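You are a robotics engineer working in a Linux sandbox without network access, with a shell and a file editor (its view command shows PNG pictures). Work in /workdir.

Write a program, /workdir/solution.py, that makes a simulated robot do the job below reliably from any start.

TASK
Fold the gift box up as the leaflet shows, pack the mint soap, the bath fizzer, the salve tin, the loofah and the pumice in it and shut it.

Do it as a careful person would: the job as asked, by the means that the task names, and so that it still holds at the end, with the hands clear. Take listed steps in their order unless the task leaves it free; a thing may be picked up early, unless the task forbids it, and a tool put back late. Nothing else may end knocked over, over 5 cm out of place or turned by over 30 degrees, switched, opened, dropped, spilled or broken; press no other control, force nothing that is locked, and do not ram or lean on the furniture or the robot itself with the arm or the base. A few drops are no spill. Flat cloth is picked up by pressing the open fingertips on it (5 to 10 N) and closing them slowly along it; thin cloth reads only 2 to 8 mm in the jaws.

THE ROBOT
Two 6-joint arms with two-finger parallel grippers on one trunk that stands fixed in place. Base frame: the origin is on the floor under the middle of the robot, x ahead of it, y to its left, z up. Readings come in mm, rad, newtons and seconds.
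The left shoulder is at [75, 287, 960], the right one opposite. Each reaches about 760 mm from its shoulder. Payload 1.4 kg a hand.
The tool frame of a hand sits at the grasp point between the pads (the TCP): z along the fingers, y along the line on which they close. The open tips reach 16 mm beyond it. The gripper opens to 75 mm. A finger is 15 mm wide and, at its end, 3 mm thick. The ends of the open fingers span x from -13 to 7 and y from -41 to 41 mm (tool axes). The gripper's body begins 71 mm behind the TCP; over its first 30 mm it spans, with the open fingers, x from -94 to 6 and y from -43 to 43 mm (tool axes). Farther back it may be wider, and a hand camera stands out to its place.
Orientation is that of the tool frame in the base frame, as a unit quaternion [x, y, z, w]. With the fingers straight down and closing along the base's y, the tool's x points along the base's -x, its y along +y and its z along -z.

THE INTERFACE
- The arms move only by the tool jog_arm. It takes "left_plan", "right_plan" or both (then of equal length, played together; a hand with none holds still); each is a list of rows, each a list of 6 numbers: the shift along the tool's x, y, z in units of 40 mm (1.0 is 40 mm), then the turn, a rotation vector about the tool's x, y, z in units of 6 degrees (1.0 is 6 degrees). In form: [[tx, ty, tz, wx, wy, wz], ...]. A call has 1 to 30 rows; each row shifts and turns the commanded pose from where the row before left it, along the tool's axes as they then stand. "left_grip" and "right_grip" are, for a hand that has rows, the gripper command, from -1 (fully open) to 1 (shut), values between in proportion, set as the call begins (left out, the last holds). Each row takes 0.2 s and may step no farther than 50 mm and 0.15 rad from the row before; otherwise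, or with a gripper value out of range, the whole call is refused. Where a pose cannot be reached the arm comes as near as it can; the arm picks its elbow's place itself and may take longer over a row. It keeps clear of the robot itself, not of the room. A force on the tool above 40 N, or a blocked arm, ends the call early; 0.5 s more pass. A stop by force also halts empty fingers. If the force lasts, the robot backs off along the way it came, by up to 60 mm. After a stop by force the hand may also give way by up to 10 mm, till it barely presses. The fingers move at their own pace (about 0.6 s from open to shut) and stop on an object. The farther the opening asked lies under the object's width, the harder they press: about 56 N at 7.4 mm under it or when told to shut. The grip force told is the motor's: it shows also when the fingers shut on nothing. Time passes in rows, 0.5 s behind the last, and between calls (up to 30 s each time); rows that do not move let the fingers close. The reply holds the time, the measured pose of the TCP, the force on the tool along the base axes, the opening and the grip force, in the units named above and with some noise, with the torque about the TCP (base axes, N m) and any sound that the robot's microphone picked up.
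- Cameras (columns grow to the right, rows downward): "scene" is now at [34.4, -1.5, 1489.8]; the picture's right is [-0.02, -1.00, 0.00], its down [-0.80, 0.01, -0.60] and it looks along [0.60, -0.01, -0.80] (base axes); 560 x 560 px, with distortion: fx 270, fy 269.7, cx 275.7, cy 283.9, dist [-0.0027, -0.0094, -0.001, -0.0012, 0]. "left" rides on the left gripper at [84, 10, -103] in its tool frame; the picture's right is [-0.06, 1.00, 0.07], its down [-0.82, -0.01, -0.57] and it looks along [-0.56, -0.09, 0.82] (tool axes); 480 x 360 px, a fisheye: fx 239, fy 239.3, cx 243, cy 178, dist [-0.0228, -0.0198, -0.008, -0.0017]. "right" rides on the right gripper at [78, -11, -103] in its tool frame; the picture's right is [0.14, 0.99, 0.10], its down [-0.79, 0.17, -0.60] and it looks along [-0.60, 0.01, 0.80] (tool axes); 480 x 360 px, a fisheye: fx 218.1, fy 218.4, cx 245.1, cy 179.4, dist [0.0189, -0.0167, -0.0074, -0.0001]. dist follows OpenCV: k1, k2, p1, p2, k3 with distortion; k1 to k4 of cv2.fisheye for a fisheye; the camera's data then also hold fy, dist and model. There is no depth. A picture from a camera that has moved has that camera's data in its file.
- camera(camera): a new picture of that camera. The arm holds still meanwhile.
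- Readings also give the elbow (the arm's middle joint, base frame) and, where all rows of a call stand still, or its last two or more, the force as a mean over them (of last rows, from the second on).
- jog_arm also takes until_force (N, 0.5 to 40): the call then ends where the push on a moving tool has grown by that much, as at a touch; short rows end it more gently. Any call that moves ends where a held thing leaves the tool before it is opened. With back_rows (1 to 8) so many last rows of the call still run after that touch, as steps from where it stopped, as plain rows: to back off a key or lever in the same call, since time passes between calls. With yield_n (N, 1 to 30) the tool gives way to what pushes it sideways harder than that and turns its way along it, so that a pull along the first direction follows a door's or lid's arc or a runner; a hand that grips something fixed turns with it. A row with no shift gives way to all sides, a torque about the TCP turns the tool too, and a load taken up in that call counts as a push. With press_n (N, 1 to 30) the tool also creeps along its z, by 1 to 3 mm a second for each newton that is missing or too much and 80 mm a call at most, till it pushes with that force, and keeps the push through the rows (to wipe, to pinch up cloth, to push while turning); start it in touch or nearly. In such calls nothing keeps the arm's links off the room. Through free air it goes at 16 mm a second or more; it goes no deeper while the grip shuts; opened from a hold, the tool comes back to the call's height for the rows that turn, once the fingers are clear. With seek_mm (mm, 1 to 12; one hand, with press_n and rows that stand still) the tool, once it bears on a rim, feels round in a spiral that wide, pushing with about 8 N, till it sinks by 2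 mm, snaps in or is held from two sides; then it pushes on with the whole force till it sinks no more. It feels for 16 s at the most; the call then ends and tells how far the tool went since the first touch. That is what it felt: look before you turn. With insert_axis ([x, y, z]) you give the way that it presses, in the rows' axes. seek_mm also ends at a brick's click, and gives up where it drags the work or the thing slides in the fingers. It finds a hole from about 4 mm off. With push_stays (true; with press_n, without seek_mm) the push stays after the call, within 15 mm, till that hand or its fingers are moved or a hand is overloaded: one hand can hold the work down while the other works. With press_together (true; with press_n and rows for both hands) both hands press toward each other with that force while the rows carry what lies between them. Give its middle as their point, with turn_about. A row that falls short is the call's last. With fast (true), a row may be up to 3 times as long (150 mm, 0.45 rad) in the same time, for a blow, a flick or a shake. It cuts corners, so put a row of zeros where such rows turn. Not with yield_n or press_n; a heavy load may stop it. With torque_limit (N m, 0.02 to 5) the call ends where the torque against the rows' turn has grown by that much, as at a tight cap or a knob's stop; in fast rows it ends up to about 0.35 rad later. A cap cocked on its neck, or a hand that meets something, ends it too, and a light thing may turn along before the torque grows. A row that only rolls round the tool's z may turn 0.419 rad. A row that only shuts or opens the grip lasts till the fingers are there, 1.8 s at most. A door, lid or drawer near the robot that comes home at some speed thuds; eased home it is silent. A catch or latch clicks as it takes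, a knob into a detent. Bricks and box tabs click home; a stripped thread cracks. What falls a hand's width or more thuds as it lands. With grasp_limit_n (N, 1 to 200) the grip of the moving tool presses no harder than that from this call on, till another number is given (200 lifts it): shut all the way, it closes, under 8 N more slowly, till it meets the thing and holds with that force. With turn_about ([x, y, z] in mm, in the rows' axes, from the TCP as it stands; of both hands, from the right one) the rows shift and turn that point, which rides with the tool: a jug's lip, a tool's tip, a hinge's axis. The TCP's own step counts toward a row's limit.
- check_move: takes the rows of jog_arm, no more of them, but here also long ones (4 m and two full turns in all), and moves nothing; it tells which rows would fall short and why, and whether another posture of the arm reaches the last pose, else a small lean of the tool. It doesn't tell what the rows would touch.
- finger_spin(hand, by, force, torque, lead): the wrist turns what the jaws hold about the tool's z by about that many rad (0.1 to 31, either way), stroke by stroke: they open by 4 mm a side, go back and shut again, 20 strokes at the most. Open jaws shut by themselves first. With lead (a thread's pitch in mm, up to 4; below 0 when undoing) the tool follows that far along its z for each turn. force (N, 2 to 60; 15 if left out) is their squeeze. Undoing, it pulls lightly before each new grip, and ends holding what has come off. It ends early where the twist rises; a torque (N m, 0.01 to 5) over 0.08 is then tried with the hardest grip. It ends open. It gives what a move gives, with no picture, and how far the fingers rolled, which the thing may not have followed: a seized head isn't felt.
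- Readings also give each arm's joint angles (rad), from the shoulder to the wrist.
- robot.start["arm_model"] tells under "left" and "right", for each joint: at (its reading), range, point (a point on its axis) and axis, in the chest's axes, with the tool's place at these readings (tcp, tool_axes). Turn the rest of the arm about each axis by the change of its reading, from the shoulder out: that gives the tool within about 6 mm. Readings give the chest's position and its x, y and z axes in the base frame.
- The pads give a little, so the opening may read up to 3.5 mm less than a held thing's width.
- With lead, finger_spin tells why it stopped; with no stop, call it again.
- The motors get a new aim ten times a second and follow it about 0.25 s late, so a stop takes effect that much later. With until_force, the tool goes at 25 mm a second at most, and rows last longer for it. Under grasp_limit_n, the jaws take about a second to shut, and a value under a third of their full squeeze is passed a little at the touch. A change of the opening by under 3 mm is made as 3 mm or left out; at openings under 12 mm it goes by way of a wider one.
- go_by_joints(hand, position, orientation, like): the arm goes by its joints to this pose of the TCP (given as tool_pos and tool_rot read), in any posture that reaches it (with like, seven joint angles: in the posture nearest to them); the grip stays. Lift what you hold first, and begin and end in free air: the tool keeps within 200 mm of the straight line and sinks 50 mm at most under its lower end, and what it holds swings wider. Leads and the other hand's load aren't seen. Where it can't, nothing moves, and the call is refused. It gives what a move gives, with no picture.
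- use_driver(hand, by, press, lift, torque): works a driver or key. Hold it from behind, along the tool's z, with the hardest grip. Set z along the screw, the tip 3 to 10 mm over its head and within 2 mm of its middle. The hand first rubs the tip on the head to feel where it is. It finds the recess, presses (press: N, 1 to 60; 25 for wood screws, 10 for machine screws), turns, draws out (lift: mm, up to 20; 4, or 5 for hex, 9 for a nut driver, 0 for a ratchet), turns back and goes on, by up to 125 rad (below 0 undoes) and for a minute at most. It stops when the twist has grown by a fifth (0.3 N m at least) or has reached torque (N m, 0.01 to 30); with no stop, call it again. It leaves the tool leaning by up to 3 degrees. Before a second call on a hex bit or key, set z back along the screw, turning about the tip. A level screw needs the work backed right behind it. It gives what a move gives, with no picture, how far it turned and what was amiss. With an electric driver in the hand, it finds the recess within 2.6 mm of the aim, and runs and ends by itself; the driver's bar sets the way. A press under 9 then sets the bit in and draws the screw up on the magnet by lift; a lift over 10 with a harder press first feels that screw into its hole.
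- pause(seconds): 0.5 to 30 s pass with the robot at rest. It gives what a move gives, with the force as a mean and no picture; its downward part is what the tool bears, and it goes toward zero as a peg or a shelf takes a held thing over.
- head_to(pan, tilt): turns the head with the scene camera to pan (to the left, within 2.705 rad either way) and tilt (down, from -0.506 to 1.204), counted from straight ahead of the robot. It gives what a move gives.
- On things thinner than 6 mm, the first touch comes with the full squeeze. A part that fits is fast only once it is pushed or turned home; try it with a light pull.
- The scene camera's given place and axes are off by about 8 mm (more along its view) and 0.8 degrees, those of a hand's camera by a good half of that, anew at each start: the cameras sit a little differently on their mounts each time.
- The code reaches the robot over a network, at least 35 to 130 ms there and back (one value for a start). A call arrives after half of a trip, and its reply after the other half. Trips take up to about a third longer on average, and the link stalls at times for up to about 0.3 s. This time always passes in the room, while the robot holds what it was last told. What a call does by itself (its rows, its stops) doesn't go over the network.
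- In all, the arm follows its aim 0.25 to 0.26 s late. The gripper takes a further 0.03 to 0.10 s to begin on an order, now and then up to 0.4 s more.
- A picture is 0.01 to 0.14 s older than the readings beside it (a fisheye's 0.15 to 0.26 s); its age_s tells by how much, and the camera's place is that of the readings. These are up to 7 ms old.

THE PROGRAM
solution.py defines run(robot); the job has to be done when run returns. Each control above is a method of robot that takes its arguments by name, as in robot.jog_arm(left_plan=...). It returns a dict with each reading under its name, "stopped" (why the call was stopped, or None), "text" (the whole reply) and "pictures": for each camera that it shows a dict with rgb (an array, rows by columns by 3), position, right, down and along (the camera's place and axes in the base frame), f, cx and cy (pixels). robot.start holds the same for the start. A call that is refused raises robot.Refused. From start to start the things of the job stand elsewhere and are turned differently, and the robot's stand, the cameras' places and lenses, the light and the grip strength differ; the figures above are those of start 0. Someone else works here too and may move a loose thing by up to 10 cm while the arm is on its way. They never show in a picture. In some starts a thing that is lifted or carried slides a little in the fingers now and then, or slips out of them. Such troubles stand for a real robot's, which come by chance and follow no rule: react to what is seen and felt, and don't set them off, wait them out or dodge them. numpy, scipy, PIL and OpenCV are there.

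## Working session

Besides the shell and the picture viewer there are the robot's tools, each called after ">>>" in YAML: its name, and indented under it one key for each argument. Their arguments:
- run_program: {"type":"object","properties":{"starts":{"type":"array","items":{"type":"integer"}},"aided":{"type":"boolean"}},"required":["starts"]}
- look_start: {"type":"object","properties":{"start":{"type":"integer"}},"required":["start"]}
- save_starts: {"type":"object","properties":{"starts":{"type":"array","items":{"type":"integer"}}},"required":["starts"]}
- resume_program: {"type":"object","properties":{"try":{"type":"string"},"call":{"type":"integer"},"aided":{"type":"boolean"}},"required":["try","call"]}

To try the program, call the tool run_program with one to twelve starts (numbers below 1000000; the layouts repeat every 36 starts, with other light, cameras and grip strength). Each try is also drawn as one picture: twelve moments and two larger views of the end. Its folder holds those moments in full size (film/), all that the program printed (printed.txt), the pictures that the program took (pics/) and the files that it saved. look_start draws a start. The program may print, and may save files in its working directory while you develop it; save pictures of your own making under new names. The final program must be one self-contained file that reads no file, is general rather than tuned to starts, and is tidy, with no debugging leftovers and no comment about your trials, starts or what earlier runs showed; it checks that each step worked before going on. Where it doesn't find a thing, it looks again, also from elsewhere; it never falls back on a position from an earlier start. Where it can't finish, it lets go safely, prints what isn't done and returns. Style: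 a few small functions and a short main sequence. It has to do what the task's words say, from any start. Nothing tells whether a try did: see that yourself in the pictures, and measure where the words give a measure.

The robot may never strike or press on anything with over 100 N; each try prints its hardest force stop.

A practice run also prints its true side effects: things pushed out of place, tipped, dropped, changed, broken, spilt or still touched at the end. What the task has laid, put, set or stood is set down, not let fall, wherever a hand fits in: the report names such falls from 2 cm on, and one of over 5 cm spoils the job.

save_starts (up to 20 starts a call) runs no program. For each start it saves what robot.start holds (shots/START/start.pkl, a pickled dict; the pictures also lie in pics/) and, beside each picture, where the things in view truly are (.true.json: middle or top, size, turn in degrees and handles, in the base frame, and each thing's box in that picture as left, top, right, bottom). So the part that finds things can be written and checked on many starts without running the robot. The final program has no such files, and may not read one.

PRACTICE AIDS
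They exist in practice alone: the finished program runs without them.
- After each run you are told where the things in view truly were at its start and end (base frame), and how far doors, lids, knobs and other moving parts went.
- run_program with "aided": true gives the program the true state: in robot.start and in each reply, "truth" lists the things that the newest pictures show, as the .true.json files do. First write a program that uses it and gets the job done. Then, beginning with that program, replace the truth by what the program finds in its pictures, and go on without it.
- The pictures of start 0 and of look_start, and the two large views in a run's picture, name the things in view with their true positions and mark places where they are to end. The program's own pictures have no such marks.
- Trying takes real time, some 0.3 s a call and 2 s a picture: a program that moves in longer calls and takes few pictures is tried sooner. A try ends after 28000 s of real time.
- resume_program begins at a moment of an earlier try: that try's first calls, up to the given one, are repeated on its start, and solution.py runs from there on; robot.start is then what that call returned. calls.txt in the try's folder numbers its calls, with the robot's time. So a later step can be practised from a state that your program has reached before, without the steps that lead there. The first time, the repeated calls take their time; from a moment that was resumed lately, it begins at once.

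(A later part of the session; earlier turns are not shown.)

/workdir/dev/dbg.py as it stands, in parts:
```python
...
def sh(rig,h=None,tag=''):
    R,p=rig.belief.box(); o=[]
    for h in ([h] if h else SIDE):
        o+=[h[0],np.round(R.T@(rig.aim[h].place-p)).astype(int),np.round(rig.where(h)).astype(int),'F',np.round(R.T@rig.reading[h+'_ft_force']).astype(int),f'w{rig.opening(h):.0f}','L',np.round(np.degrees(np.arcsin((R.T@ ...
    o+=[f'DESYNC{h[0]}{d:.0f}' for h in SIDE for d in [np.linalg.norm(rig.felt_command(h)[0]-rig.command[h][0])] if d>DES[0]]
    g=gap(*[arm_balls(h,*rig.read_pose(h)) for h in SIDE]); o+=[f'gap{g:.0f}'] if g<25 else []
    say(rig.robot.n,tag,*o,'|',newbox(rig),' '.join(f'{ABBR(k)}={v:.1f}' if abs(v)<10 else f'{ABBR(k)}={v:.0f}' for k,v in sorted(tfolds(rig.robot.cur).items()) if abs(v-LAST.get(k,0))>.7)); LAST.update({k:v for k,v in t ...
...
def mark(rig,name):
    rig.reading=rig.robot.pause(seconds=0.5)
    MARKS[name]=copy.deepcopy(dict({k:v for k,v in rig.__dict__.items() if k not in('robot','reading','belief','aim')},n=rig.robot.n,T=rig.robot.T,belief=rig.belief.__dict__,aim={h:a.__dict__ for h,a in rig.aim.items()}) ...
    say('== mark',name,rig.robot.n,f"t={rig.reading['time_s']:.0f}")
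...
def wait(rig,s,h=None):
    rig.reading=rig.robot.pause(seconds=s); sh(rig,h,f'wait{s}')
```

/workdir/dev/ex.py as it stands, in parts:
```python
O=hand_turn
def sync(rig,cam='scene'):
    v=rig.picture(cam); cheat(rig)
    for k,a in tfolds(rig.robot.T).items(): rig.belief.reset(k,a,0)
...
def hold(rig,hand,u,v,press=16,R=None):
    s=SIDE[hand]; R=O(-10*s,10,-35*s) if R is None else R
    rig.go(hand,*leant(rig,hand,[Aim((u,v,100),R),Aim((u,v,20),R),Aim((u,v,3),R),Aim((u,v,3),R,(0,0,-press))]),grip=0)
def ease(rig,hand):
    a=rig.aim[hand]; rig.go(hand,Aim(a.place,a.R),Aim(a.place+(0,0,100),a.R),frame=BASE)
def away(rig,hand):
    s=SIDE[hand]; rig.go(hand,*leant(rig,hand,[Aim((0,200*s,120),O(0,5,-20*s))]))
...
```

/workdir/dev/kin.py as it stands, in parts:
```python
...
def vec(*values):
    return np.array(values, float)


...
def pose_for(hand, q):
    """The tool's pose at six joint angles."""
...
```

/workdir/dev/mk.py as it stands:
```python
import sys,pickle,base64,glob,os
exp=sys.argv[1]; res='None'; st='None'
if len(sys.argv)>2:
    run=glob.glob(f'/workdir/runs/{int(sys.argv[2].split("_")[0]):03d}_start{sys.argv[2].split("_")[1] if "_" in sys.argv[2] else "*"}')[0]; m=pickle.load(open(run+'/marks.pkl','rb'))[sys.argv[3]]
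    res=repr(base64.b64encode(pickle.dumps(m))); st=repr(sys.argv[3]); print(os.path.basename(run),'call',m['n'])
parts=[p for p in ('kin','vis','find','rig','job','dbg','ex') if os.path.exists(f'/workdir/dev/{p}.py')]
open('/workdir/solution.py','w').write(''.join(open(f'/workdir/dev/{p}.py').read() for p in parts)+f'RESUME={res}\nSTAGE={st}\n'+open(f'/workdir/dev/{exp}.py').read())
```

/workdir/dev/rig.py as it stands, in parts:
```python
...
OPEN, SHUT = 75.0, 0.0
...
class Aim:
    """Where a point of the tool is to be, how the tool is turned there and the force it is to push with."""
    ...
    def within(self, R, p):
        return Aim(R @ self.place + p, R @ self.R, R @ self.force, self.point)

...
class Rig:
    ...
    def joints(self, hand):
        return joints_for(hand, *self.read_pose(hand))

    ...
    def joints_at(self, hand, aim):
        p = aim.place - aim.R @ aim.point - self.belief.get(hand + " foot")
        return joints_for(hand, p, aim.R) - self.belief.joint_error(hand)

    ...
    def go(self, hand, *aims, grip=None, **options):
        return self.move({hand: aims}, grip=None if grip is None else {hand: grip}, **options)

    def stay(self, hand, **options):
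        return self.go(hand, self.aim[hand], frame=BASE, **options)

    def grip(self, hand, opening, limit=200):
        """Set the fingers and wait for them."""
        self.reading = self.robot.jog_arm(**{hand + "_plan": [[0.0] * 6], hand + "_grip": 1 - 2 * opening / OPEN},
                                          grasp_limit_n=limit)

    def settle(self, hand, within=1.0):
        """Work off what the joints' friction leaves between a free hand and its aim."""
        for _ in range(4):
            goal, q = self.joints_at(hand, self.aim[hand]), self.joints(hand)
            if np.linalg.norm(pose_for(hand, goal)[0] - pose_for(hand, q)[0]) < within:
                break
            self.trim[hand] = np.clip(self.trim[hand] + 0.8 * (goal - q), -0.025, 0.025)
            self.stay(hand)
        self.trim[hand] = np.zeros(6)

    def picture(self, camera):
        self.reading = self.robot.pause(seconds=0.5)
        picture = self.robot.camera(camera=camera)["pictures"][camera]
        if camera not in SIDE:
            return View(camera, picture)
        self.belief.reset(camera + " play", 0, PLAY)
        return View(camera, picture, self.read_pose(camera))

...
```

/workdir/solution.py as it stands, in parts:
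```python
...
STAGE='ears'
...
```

>>> resume_program:
  try: "026_start27"
  call: 169
  aided: true

```text
start 27: the program ran to its end; ended at 302 s after 36 calls; force stops 0; side effects: gb is still touched; gb front is still touched; gb roll is still touched; gb right back ear is still touched; picture: runs/036_start27/film.png
truly, at the start (base frame, mm): gift box middle [368.0, 120.0, 733.0], turned -84.0 degrees; mint soap middle [384.0, -274.0, 752.0], turned 57.0 degrees; gift box inside top [370.0, 121.0, 735.0], turned -84.0 degrees; bath fizzer middle [412.0, -210.0, 752.0], turned -143.0 degrees; salve tin middle [305.0, -267.0, 752.0], turned -82.0 degrees; loofah middle [333.0, -169.0, 753.0]; pumice middle [378.0, -97.0, 753.0], turned 0.0 degrees; gift box front wall middle [267.0, 110.0, 733.0], turned to -0.0 degrees (shut 90.0, open 0.0); gift box wall top middle [240.0, 107.0, 733.0], turned to -0.0 degrees (shut 90.0, open 0.0); gift box inner wall middle [212.0, 104.0, 733.0], turned to -0.0 degrees (shut 90.0, open 0.0); treats board middle [362.0, -198.0, 736.0], turned 159.0 degrees; gift box right front ear middle [279.0, -11.0, 733.0], turned to -0.0 degrees (shut 90.0, open 0.0); gift box right side middle [381.0, 0.0, 733.0], turned to 0.0 degrees (shut 90.0, open 0.0); gift box left front ear middle [253.0, 230.0, 733.0], turned to -0.0 degrees (shut 90.0, open 0.0); gift box left side middle [355.0, 241.0, 733.0], turned to 0.0 degrees (shut 90.0, open 0.0); gift box back wall middle [469.0, 131.0, 733.0], turned to -0.0 degrees (shut 90.0, open 0.0)
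truly, at the end (base frame, mm): gift box middle [390.0, 160.0, 733.0], turned -86.0 degrees; mint soap middle [384.0, -274.0, 752.0], turned 57.0 degrees; gift box inside top [392.0, 160.0, 735.0], turned -86.0 degrees; bath fizzer middle [412.0, -210.0, 752.0], turned -143.0 degrees; salve tin middle [305.0, -267.0, 752.0], turned -82.0 degrees; loofah middle [333.0, -169.0, 753.0]; pumice middle [378.0, -97.0, 753.0], turned 0.0 degrees; gift box wall top middle [342.0, 157.0, 778.0], turned to 3.9 degrees (shut 90.0, open 0.0); gift box inner wall middle [358.0, 158.0, 800.0], turned to 1.4 degrees (shut 90.0, open 0.0); gift box front wall middle [327.0, 156.0, 754.0], turned to 121.5 degrees (shut 90.0, open 0.0); gift box back wall middle [491.0, 166.0, 733.0], turned to 0.0 degrees (shut 90.0, open 0.0); gift box right back ear middle [472.0, 72.0, 770.0], turned to 84.6 degrees (shut 90.0, open 0.0); gift box right side middle [398.0, 47.0, 752.0], turned to 48.0 degrees (shut 90.0, open 0.0); gift box left front ear middle [336.0, 262.0, 760.0], turned to 152.3 degrees (shut 90.0, open 0.0); gift box right front ear middle [352.0, 51.0, 758.0], turned to 161.7 degrees (shut 90.0, open 0.0); gift box left side middle [383.0, 274.0, 750.0], turned to 42.8 degrees (shut 90.0, open 0.0)
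truly, parts that move: gift box front wall turns from 90 (shut) to 0 (open) degrees: -0 at the start, -0 to 123.7 on the way, 121.5 at the end; gift box wall top turns from 90 (shut) to 0 (open) degrees: -0 at the start, -0 to 16.9 on the way, 3.9 at the end; gift box inner wall turns from 90 (shut) to 0 (open) degrees: -0 at the start, -0 to 9.7 on the way, 1.4 at the end; gift box right front ear turns from 90 (shut) to 0 (open) degrees: -0 at the start, -0 to 165.1 on the way, 161.7 at the end; gift box right side turns from 90 (shut) to 0 (open) degrees: 0 at the start, 0 to 70.8 on the way, 48 at the end; gift box left front ear turns from 90 (shut) to 0 (open) degrees: -0 at the start, -0 to 161.5 on the way, 152.3 at the end; gift box left side turns from 90 (shut) to 0 (open) degrees: 0 at the start, 0 to 84.1 on the way, 42.8 at the end; gift box back wall turns from 90 (shut) to 0 (open) degrees: -0 at the start, -1.3 to 0.4 on the way, 0 at the end
```

```bash
cd /workdir; dev/L
```

```text
170 l [5 20 103] [2 18 99] F [2 0 -2] w0 L [1 -36] | [1 -3 -1] -0.6 lbe=80 lfe=89 ls=81 rbe=87 rfe=85 rs=71
171 l [-35 98 11] [-34 95 14] F [-1 1 2] w30 L [-18 -6] | lbe=79 ls=82
173 l [-39 98 24] [-44 95 26] F [5 -1 1] w2 L [-5 -6] | [-11 -5 18] -0.6 tilt13 back=-1.3 front=10 ls=84 top=1.7
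174 l [-46 98 36] [-51 96 36] F [3 -1 3] w2 L [10 -6] | [-18 -6 37] -0.6 tilt28 front=25 top=2.6
175 l [-57 98 46] [-62 95 45] F [2 0 2] w2 L [28 -6] | [-32 -6 54] -0.6 tilt45 front=45 lfe=88 top=1.4
176 wait2 l [-57 98 46] [-63 95 45] F [1 0 2] w2 L [28 -6] | 
177 l [-35 98 11] [-38 96 16] F [-5 0 3] w2 L [-18 -6] | [-5 -6 0] -0.6 back=0.4 front=21
179 l [-35 108 111] [-36 105 108] F [-2 0 0] w30 L [-10 -6] | [-5 -6 -1] -0.6 ls=82 rfe=84
182 l [0 200 120] [-3 199 118] F [3 2 0] w30 L [4 -20] | [1 -2 -1] -0.6 
183 r [35 -15 3] [34 -18 3] F [3 3 17] w0 L [-2 35] | 
== mark hold 184 t=277
185 l [-182 12 18] [-183 11 19] F [-1 2 2] w0 L [-2 0] | 
186 l [-168 12 30] [-169 12 29] F [-2 2 0] w0 L [5 0] | front=26 inner=0.9
187 l [-148 12 50] [-152 12 49] F [-5 -1 3] w0 L [14 0] | front=36 inner=4.5 top=5.2
188 l [-120 12 62] [-119 12 64] F [-2 -1 1] w0 L [25 0] | front=50 inner=9.7 top=11
189 l [-100 12 64] [-101 11 65] F [-2 0 1] w0 L [30 0] | front=67 inner=3.6 top=4.9
190 l [-75 12 76] [-77 11 74] F [-3 2 0] w50 L [30 0] | front=90 lfe=90 rfe=91
191 l [-55 12 72] [-58 11 70] F [-5 0 5] w50 L [34 0] | front=103 inner=8.2 lfe=142 rfe=138 rs=70 top=11
== mark front 192 t=289
193 l [-66 12 66] [-76 15 57] F [-2 -1 4] w51 L [32 0] | front=96 inner=1.4 lfe=105 rfe=104 rs=68 top=1.7
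194 l [-58 12 52] [-65 15 53] F [-7 1 14] w51 L [34 1] | front=107 lfe=152 rfe=151 rs=66 top=4.4
195 l [-46 12 46] [-60 16 51] F [-17 0 25] w51 L [34 1] | front=110 lfe=156 rbe=86 rfe=158 rs=65 top=17
== mark over 196 t=293
197 l [-78 12 24] [-90 16 27] F [-10 -1 11] w44 L [28 2] | front=121 lfe=162 rbe=85 rfe=162 rs=49 top=11
198 l [-78 12 24] [-86 15 35] F [-11 2 18] w37 L [17 2] gap25 | front=124 lfe=160 rfe=165 rs=48 top=9.9
199 l [-78 12 24] [-81 15 40] F [-9 1 19] w30 L [9 2] gap7 | lfe=156 top=6.6
200 l [-78 12 24] [-74 14 42] F [-5 -1 19] w20 L [5 2] gap-3 | front=122 lfe=154 rfe=163 top=3.9
201 l [-78 12 24] [-59 13 43] F [-2 1 18] w0 L [5 1] gap-9 | lfe=152 ls=43 rfe=162
202 wait1 l [-78 12 24] [-59 13 43] F [-2 0 17] w0 L [5 1] gap-9 | 
204 l [-78 12 24] [-59 13 43] F [-1 1 17] w0 L [5 1] gap-9 | 
== mark roll 205 t=302
```

```bash
cd /workdir
cat > dev/e7.py <<'E'
def main(rig):
    h='left'; V=22; DES[0]=45
    U=lambda u,w,l,o=0,F=0,D=0:Aim((u,V,w),O(-90,0,l),(F,0,-D),(0,o/2 if o else 3,16))
    Lo=lambda u,w,l,o=OPEN,F=0,D=0:Aim((u,V,w),O(-90,0,l),(F,0,-D),(0,-o/2,16))
    if STAGE=='hold':
        rig.go(h,Lo(-150,110,0).within(np.eye(3),vec(0,140,0)),Lo(-186,110,0),Lo(-186,15,8),grip=OPEN)
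        rig.go(h,*[Lo(u,w,l,F=f) for u,w,l,f in ((-168,25,15,2),(-148,42,22,3),(-118,48,22,4))],speed=80)
        for o in (50,25,3): rig.go(h,Lo(-112,50,15,o,3),grip=o if o>3 else 0)
        rig.grip(h,0)
        rig.go(h,Lo(-122,32,-8,3,0,3),Lo(-126,15,-28,3,0,4)); wait(rig,2,h)
        for u,w,l,f in ((-118,36,-20,1),(-100,54,-12,4),(-82,62,-4,7)): rig.go(h,Lo(u,w,l,3,f,-2))
        wait(rig,2,h)
        rig.go(h,Lo(-110,48,-8,3)); rig.grip(h,30); rig.go(h,Lo(-112,110,0,3))
        mark(rig,'front')
    rig.grip(h,0); rig.go(h,U(-130,110,0),U(-130,72,12),U(-100,74,30,F=1))
    rig.go(h,U(-76,72,30,50,1,1),grip=50)
    for u,w,d in ((-66,65,3),(-58,55,6),(-50,45,10)): rig.go(h,U(u,w,35,50,1,d))
    mark(rig,'over')
    for o,l in ((45,28),(38,17),(30,8),(20,3),(9,0)): rig.go(h,Lo(-78.5,24,l,o,1,6),grip=o if o>10 else 0)
    wait(rig,1,h); sync(rig,'right'); sh(rig,h)
    mark(rig,'roll')
E
python3 dev/mk.py e7 36_27 hold
```

```text
036_start27 call 184
```

>>> resume_program:
  try: "036_start27"
  call: 184
  aided: true

```text
start 27: the program ran to its end; ended at 319 s after 32 calls; force stops 1, the hardest at 43 N; side effects: gb roll is still touched; picture: runs/037_start27/film.png
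truly, at the start (base frame, mm): gift box middle [368.0, 120.0, 733.0], turned -84.0 degrees; mint soap middle [384.0, -274.0, 752.0], turned 57.0 degrees; gift box inside top [370.0, 121.0, 735.0], turned -84.0 degrees; bath fizzer middle [412.0, -210.0, 752.0], turned -143.0 degrees; salve tin middle [305.0, -267.0, 752.0], turned -82.0 degrees; loofah middle [333.0, -169.0, 753.0]; pumice middle [378.0, -97.0, 753.0], turned 0.0 degrees; gift box front wall middle [267.0, 110.0, 733.0], turned to -0.0 degrees (shut 90.0, open 0.0); gift box wall top middle [240.0, 107.0, 733.0], turned to -0.0 degrees (shut 90.0, open 0.0); gift box inner wall middle [212.0, 104.0, 733.0], turned to -0.0 degrees (shut 90.0, open 0.0); treats board middle [362.0, -198.0, 736.0], turned 159.0 degrees; gift box right front ear middle [279.0, -11.0, 733.0], turned to -0.0 degrees (shut 90.0, open 0.0); gift box right side middle [381.0, 0.0, 733.0], turned to 0.0 degrees (shut 90.0, open 0.0); gift box left front ear middle [253.0, 230.0, 733.0], turned to -0.0 degrees (shut 90.0, open 0.0); gift box left side middle [355.0, 241.0, 733.0], turned to 0.0 degrees (shut 90.0, open 0.0); gift box back wall middle [469.0, 131.0, 733.0], turned to -0.0 degrees (shut 90.0, open 0.0)
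truly, at the end (base frame, mm): gift box middle [422.0, 160.0, 733.0], turned -88.0 degrees; mint soap middle [384.0, -274.0, 752.0], turned 57.0 degrees; gift box inside top [423.0, 160.0, 735.0], turned -88.0 degrees; bath fizzer middle [412.0, -210.0, 752.0], turned -143.0 degrees; salve tin middle [305.0, -267.0, 752.0], turned -82.0 degrees; loofah middle [333.0, -169.0, 753.0]; pumice middle [378.0, -97.0, 753.0], turned 0.0 degrees; gift box wall top middle [350.0, 158.0, 783.0], turned to 78.9 degrees (shut 90.0, open 0.0); gift box inner wall middle [377.0, 159.0, 787.0], turned to 0.4 degrees (shut 90.0, open 0.0); gift box front wall middle [346.0, 158.0, 758.0], turned to 92.0 degrees (shut 90.0, open 0.0); gift box left front ear middle [360.0, 231.0, 760.0], turned to 116.5 degrees (shut 90.0, open 0.0); gift box right side middle [425.0, 61.0, 758.0], turned to 84.5 degrees (shut 90.0, open 0.0); gift box right back ear middle [498.0, 91.0, 760.0], turned to 87.2 degrees (shut 90.0, open 0.0); gift box right front ear middle [363.0, 86.0, 760.0], turned to 116.1 degrees (shut 90.0, open 0.0); gift box back wall middle [523.0, 163.0, 733.0], turned to 0.0 degrees (shut 90.0, open 0.0); gift box left back ear middle [498.0, 234.0, 760.0], turned to 79.2 degrees (shut 90.0, open 0.0)
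truly, parts that move: gift box front wall turns from 90 (shut) to 0 (open) degrees: -0 at the start, -0 to 96.3 on the way, 92 at the end; gift box wall top turns from 90 (shut) to 0 (open) degrees: -0 at the start, -0 to 89.1 on the way, 78.9 at the end; gift box inner wall turns from 90 (shut) to 0 (open) degrees: -0 at the start, -5.7 to 10.5 on the way, 0.4 at the end; gift box right front ear turns from 90 (shut) to 0 (open) degrees: -0 at the start, -0 to 131.3 on the way, 116.1 at the end; gift box right side turns from 90 (shut) to 0 (open) degrees: 0 at the start, 0 to 84.5 on the way, 84.5 at the end; gift box left front ear turns from 90 (shut) to 0 (open) degrees: -0 at the start, -0 to 124 on the way, 116.5 at the end; gift box left side turns from 90 (shut) to 0 (open) degrees: 0 at the start, 0 to 84.1 on the way, 81.4 at the end; gift box back wall turns from 90 (shut) to 0 (open) degrees: -0 at the start, -1.3 to 0.4 on the way, 0 at the end
```

```bash
cd /workdir; dev/L
```

```text
185 l [-186 22 15] [-186 22 16] F [0 0 1] w74 L [8 0] | [1 -2 -1] -0.6 front=21 lbe=79 lfe=88 rbe=87 rfe=84 rs=71 top=1.3
186 l [-118 22 48] [-111 19 50] F [-2 -3 -1] w75 L [24 0] | front=53 inner=5.2 top=6.5
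187 l [-112 22 50] [-105 19 52] F [-2 0 -2] w50 L [17 0] | front=62 inner=3.2 top=3.9
188 l [-112 22 50] [-104 19 51] F [-1 0 0] w25 L [17 0] | front=64 inner=2.5 top=3.1
189 l [-112 22 50] [-101 18 52] F [0 0 0] w2 L [17 0] | front=65 top=5.4
 !! 191 left hand out of reach, approached as far as the arm can row 7 (row 7: the arm would meet the other arm; short by 8.0 mm and 0.087 rad)
191 l [-119 20 34] [-119 20 34] F [-1 -1 4] w2 L [-22 0] gap5 | front=13 inner=10 top=89
192 wait2 l [-119 20 34] [-119 20 35] F [0 0 4] w2 L [-22 0] gap5 | 
193 l [-118 22 36] [-121 21 33] F [0 -4 0] w2 L [-21 0] gap3 | front=29 inner=5.4 top=76
194 l [-100 22 54] [-100 20 51] F [-4 -1 2] w2 L [-12 0] gap-3 | front=60 inner=-0.5 top=43
195 l [-82 22 62] [-73 20 58] F [-6 -2 5] w2 L [-2 0] gap-2 | front=92 inner=-5.7 lfe=105 rfe=96 top=6.3
196 wait2 l [-82 22 62] [-73 20 58] F [-5 0 3] w2 L [-2 0] gap-1 | 
197 l [-110 22 48] [-110 20 46] F [-4 -1 3] w2 L [-8 -1] gap9 | front=49 inner=1.4 lfe=90 rfe=85 top=47
199 l [-112 22 110] [-106 20 101] F [1 0 -2] w30 L [0 -2] | top=32
== mark front 200 t=302
202 l [-100 22 74] [-95 21 69] F [-1 2 1] w0 L [31 -1] | front=65
203 l [-76 22 72] [-74 21 65] F [-2 0 2] w50 L [30 -1] | front=86 rfe=94 top=39
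204 l [-66 22 65] [-62 21 60] F [-2 2 5] w50 L [36 -1] | front=94 inner=2.5 lfe=118 rfe=113 rs=76 top=57
205 l [-58 22 55] [-58 21 55] F [-14 0 21] w50 L [37 0] | [2 -2 -1] -1.6 front=96 lfe=124 rfe=131 rs=78 top=64
 !! 206 stopped stopped in row 1 (left hand): the force on the tool passed its limit at 43 N (the readings are from after the stop); the commanded pose is now the measured one
206 l [-78 26 60] [-78 26 60] F [0 -1 3] w50 L [40 2] | [12 1 -1] -2.6 front=94 lfe=108 rfe=107 top=52
== mark over 207 t=310
208 l [-78 22 24] [-65 20 33] F [-6 1 13] w45 L [32 0] | [32 -4 -1] -2.6 inner=4.8 lfe=116 rfe=116 rs=81 top=66
209 l [-78 22 24] [-62 21 41] F [-11 3 25] w38 L [22 1] | inner=5.6 lfe=117 rfe=117 rs=82 top=70
210 l [-78 22 24] [-56 21 46] F [-8 1 26] w30 L [14 2] gap10 | top=72
211 l [-78 22 24] [-48 21 49] F [-5 0 26] w20 L [10 1] gap1 | front=92 lfe=118 rfe=118 rs=84 top=75
212 l [-78 22 24] [-46 20 49] F [-2 1 27] w0 L [7 1] gap-3 | [33 -5 -1] -2.6 inner=0.4 lfe=116 rfe=116 top=79
213 wait1 l [-78 22 24] [-46 20 49] F [-2 2 28] w0 L [7 1] gap-3 | 
215 l [-111 21 24] [-79 19 49] F [-2 0 27] w0 L [7 1] gap-3 | [2 -2 -1] -0.6 
== mark roll 216 t=319
```

```bash
cd /workdir; python3 - <<'E'
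s=open('dev/rig.py').read()
a=s.index("    def settle("); b=s.index("    def picture(")
s=s[:a]+'''    def settle(self, hand, within=1.5, keep=False):
        """Work off what friction and loads leave between a hand and its aim; with keep, later moves allow for it too."""
        for _ in range(5):
            goal, q = self.joints_at(hand, self.aim[hand]), self.joints(hand)
            if np.linalg.norm(pose_for(hand, goal)[0] - pose_for(hand, q)[0]) < within:
                break
            self.trim[hand] = np.clip(self.trim[hand] + 0.8 * (goal - q), -0.1, 0.1)
            self.stay(hand)
        self.trim[hand] *= keep

'''+s[b:]
open('dev/rig.py','w').write(s)
E
cat > dev/e7.py <<'E'
def main(rig):
    h='left'; V=24; DES[0]=60
    U=lambda u,w,l,o=0,F=0,D=0:Aim((u,V,w),O(-90,0,l),(F,0,-D),(0,o/2 if o else 3,16))
    Lo=lambda u,w,l,o=OPEN,F=0,D=0:Aim((u,V,w),O(-90,0,l),(F,0,-D),(0,-o/2,16))
    if STAGE=='hold':
        rig.go(h,Lo(-150,110,0).within(np.eye(3),vec(0,140,0)),Lo(-186,110,0),Lo(-186,15,8),grip=OPEN)
        rig.go(h,*[Lo(u,w,l,F=f) for u,w,l,f in ((-168,25,15,2),(-148,42,22,3),(-118,56,22,3))],speed=80)
        rig.go(h,Lo(-98,65,15,50,2),grip=50);rig.go(h,Lo(-82,68,12,30,2.5),grip=30); wait(rig,3,h)
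        rig.go(h,Lo(-105,63,10,3),grip=0); rig.grip(h,0)
        VERB[0]=0; ease(rig,'right'); away(rig,'right'); VERB[0]=1
        rig.go(h,Lo(-112,52,-20,3,0,1)); rig.go(h,Lo(-114,40,-55,3,0,3)); wait(rig,3,h)
        rig.go(h,Lo(-110,52,-25,3)); rig.grip(h,40); rig.go(h,Lo(-80,115,-15,3))
        hold(rig,"right",35,-15,18,O(30,15,33)) if rig.go(h,U(-130,115,0),grip=0) else 0
        mark(rig,'front')
    rig.go(h,U(-130,72,12),U(-105,70,30))
    rig.go(h,U(-80,69,38,52,1),grip=52)
    rig.go(h,Lo(-100,34,40,52,2,1)); rig.go(h,Lo(-81,34,40,52,4,1)); rig.settle(h,2,True)
    mark(rig,'over')
    for o,l,w,f,d in ((49,30,33,3,3),(45,18,32,3,5),(38,6,28,2,6),(25,2,25,1,5),(9,0,24,1,4)): rig.go(h,Lo(-80,w,l,o,f,d),grip=o if o>10 else 0)
    wait(rig,1,h); sync(rig,'right'); sh(rig,h); rig.trim[h]*=0
    mark(rig,'roll')
E
python3 dev/mk.py e7 36_27 hold
```

```text
036_start27 call 184
```

>>> resume_program:
  try: "036_start27"
  call: 184
  aided: true

```text
start 27: the program ran to its end; ended at 329 s after 37 calls; force stops 0; side effects: gb is still touched; gb roll is still touched; gb inner is still touched; picture: runs/038_start27/film.png
truly, at the start (base frame, mm): gift box middle [368.0, 120.0, 733.0], turned -84.0 degrees; mint soap middle [384.0, -274.0, 752.0], turned 57.0 degrees; gift box inside top [370.0, 121.0, 735.0], turned -84.0 degrees; bath fizzer middle [412.0, -210.0, 752.0], turned -143.0 degrees; salve tin middle [305.0, -267.0, 752.0], turned -82.0 degrees; loofah middle [333.0, -169.0, 753.0]; pumice middle [378.0, -97.0, 753.0], turned 0.0 degrees; gift box front wall middle [267.0, 110.0, 733.0], turned to -0.0 degrees (shut 90.0, open 0.0); gift box wall top middle [240.0, 107.0, 733.0], turned to -0.0 degrees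 (shut 90.0, open 0.0); gift box inner wall middle [212.0, 104.0, 733.0], turned to -0.0 degrees (shut 90.0, open 0.0); treats board middle [362.0, -198.0, 736.0], turned 159.0 degrees; gift box right front ear middle [279.0, -11.0, 733.0], turned to -0.0 degrees (shut 90.0, open 0.0); gift box right side middle [381.0, 0.0, 733.0], turned to 0.0 degrees (shut 90.0, open 0.0); gift box left front ear middle [253.0, 230.0, 733.0], turned to -0.0 degrees (shut 90.0, open 0.0); gift box left side middle [355.0, 241.0, 733.0], turned to 0.0 degrees (shut 90.0, open 0.0); gift box back wall middle [469.0, 131.0, 733.0], turned to -0.0 degrees (shut 90.0, open 0.0)
truly, at the end (base frame, mm): gift box middle [396.0, 163.0, 733.0], turned -85.0 degrees; mint soap middle [384.0, -274.0, 752.0], turned 57.0 degrees; gift box inside top [397.0, 163.0, 735.0], turned -85.0 degrees; salve tin middle [305.0, -267.0, 752.0], turned -82.0 degrees; loofah middle [333.0, -169.0, 753.0]; pumice middle [378.0, -97.0, 753.0], turned 0.0 degrees; gift box inner wall middle [347.0, 159.0, 786.0], turned to 90.0 degrees (shut 90.0, open 0.0); gift box wall top middle [323.0, 157.0, 786.0], turned to 2.8 degrees (shut 90.0, open 0.0); gift box front wall middle [321.0, 157.0, 758.0], turned to 93.9 degrees (shut 90.0, open 0.0); gift box right back ear middle [476.0, 96.0, 762.0], turned to 87.3 degrees (shut 90.0, open 0.0); gift box left front ear middle [330.0, 233.0, 762.0], turned to 118.1 degrees (shut 90.0, open 0.0); gift box right side middle [404.0, 63.0, 758.0], turned to 80.4 degrees (shut 90.0, open 0.0); gift box back wall middle [497.0, 171.0, 733.0], turned to 0.0 degrees (shut 90.0, open 0.0); gift box right front ear middle [339.0, 85.0, 762.0], turned to 112.1 degrees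 (shut 90.0, open 0.0); gift box left side middle [388.0, 263.0, 758.0], turned to 80.6 degrees (shut 90.0, open 0.0); gift box left back ear middle [468.0, 243.0, 762.0], turned to 79.2 degrees (shut 90.0, open 0.0)
truly, parts that move: gift box front wall turns from 90 (shut) to 0 (open) degrees: -0 at the start, -0 to 95.4 on the way, 93.9 at the end; gift box wall top turns from 90 (shut) to 0 (open) degrees: -0 at the start, -0 to 15.5 on the way, 2.8 at the end; gift box inner wall turns from 90 (shut) to 0 (open) degrees: -0 at the start, -0 to 96.4 on the way, 90 at the end; gift box right front ear turns from 90 (shut) to 0 (open) degrees: -0 at the start, -0 to 112.5 on the way, 112.1 at the end; gift box right side turns from 90 (shut) to 0 (open) degrees: 0 at the start, 0 to 80.4 on the way, 80.4 at the end; gift box left front ear turns from 90 (shut) to 0 (open) degrees: -0 at the start, -0 to 121.6 on the way, 118.1 at the end; gift box left side turns from 90 (shut) to 0 (open) degrees: 0 at the start, 0 to 81.4 on the way, 80.6 at the end; gift box back wall turns from 90 (shut) to 0 (open) degrees: -0 at the start, -0 to -0 on the way, 0 at the end
```

```bash
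cd /workdir; dev/L
```

```text
185 l [-186 24 15] [-186 23 15] F [0 1 2] w74 L [8 0] | [1 -2 -1] -0.6 front=21 lbe=79 lfe=88 ls=81 rbe=87 rfe=84 rs=71 top=1.3
186 l [-118 24 56] [-115 22 56] F [-3 0 -1] w75 L [23 0] | front=52 inner=6.0 top=7.1
187 l [-98 24 65] [-100 23 63] F [-5 2 -1] w51 L [15 0] | front=68 inner=3.1 top=4.4
188 l [-82 24 68] [-82 22 67] F [-3 -2 -3] w30 L [13 0] | front=84 rfe=88
189 wait3 l [-82 24 68] [-82 22 67] F [-3 1 0] w30 L [13 0] | 
190 l [-105 24 63] [-104 21 63] F [2 0 0] w2 L [10 0] | front=64 inner=8.2 lfe=90 rfe=85 top=7.7
194 l [-112 24 52] [-112 22 58] F [-2 0 5] w2 L [-19 0] | [-1 -3 -1] -0.6 front=52 inner=41 top=16
195 l [-114 24 40] [-117 21 42] F [-6 0 5] w2 L [-48 -3] | [6 4 0] 3.4 front=30 inner=95 top=13
196 wait3 l [-114 24 40] [-117 21 42] F [-1 -1 3] w2 L [-48 -3] | inner=96 top=12
197 l [-110 24 52] [-112 23 52] F [3 -2 0] w2 L [-26 0] | [7 0 0] 0.4 front=41 inner=68 top=5.5
199 l [-80 24 115] [-81 23 113] F [-3 2 -2] w40 L [-16 0] | [7 0 -1] 0.4 inner=54 top=3.1
200 l [-130 24 115] [-130 23 114] F [2 -2 0] w0 L [0 0] | 
201 r [35 -15 3] [33 -19 2] F [3 2 18] w0 L [-2 35] | 
== mark front 202 t=311
203 l [-105 24 70] [-107 23 70] F [1 -1 2] w0 L [29 0] | front=44
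204 l [-80 24 69] [-77 23 73] F [-2 1 2] w52 L [30 -2] | front=67 inner=64 top=4.6
205 l [-100 24 34] [-97 20 37] F [-1 0 2] w52 L [39 1] | front=84 inner=66 rfe=91
206 l [-81 24 34] [-74 19 41] F [-4 -1 6] w52 L [42 0] | front=88 inner=65 rfe=96
207 l [-81 24 34] [-74 18 40] F [-2 -1 1] w52 L [42 0] | rfe=97
208 l [-81 24 34] [-74 18 39] F [-1 1 3] w52 L [42 -1] | front=88 inner=66
209 l [-81 24 34] [-75 19 39] F [-1 0 2] w52 L [42 -1] | inner=67 rs=72
210 l [-81 24 34] [-75 19 38] F [1 -2 6] w52 L [41 -1] | [8 0 -1] 0.4 inner=68
211 l [-81 24 34] [-76 19 37] F [-1 0 6] w52 L [41 -1] | [7 0 -1] 0.4 front=88 inner=70
== mark over 212 t=320
213 l [-80 24 33] [-73 19 37] F [1 -1 8] w49 L [32 -1] | front=95 inner=72 lfe=121 ls=79 rfe=109 rs=75 top=6.3
214 l [-80 24 32] [-72 20 43] F [-5 0 15] w45 L [21 -1] | [8 0 -1] 0.4 front=95 ls=77 rfe=112 rs=76 top=9.6
215 l [-80 24 28] [-69 20 50] F [-5 -1 23] w40 L [9 0] gap7 | inner=75 lfe=118 rs=77 top=8.6
216 l [-80 24 25] [-66 21 49] F [-7 -2 25] w37 L [7 1] gap2 | inner=82 rs=78 top=4.9
217 l [-80 24 24] [-59 21 49] F [-6 -2 27] w36 L [6 1] gap1 | front=95 inner=83 ls=78
218 wait1 l [-80 24 24] [-60 21 50] F [-4 -1 25] w34 L [5 1] gap2 | inner=87 ls=79 rs=79 top=3.1
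220 l [-86 23 24] [-67 19 49] F [-4 -2 25] w32 L [5 1] gap2 | [1 -2 -1] -0.6 inner=88
== mark roll 221 t=329
```

```bash
cd /workdir && ls dev runs | head -100 && wc -l dev/*.py
```

```text
dev:
F
L
cal0.py
cal1.py
dbg.py
dv.py
e1.py
e2.py
e3.py
e4.py
e5.py
e6.py
e7.py
ex.py
fit0.py
geo.py
kin.py
lib0.py
mk.py
mont.py
off.py
outline.py
rig.py
tips.py
vis.py
vis_old.py

runs:
003_start0
004_start27
005_start27
006_start27
007_start33
008_start1
008_start3
008_start33
009_start33
010_start27
011_start27
012_start27
013_start27
014_start27
015_start27
016_start27
017_start27
018_start27
019_start27
020_start27
021_start27
022_start27
023_start27
024_start27
025_start27
026_start27
027_start27
028_start27
029_start27
030_start27
031_start27
032_start27
033_start27
034_start27
035_start27
036_start27
037_start27
038_start27
   42 dev/cal0.py
   40 dev/cal1.py
   72 dev/dbg.py
   26 dev/dv.py
   22 dev/e1.py
   16 dev/e2.py
   18 dev/e3.py
   30 dev/e4.py
   24 dev/e5.py
   72 dev/e6.py
   21 dev/e7.py
   64 dev/ex.py
   34 dev/fit0.py
   29 dev/geo.py
  103 dev/kin.py
   77 dev/lib0.py
    7 dev/mk.py
   15 dev/mont.py
   17 dev/off.py
   38 dev/outline.py
  160 dev/rig.py
   29 dev/tips.py
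  305 dev/vis.py
  188 dev/vis_old.py
 1449 total
```

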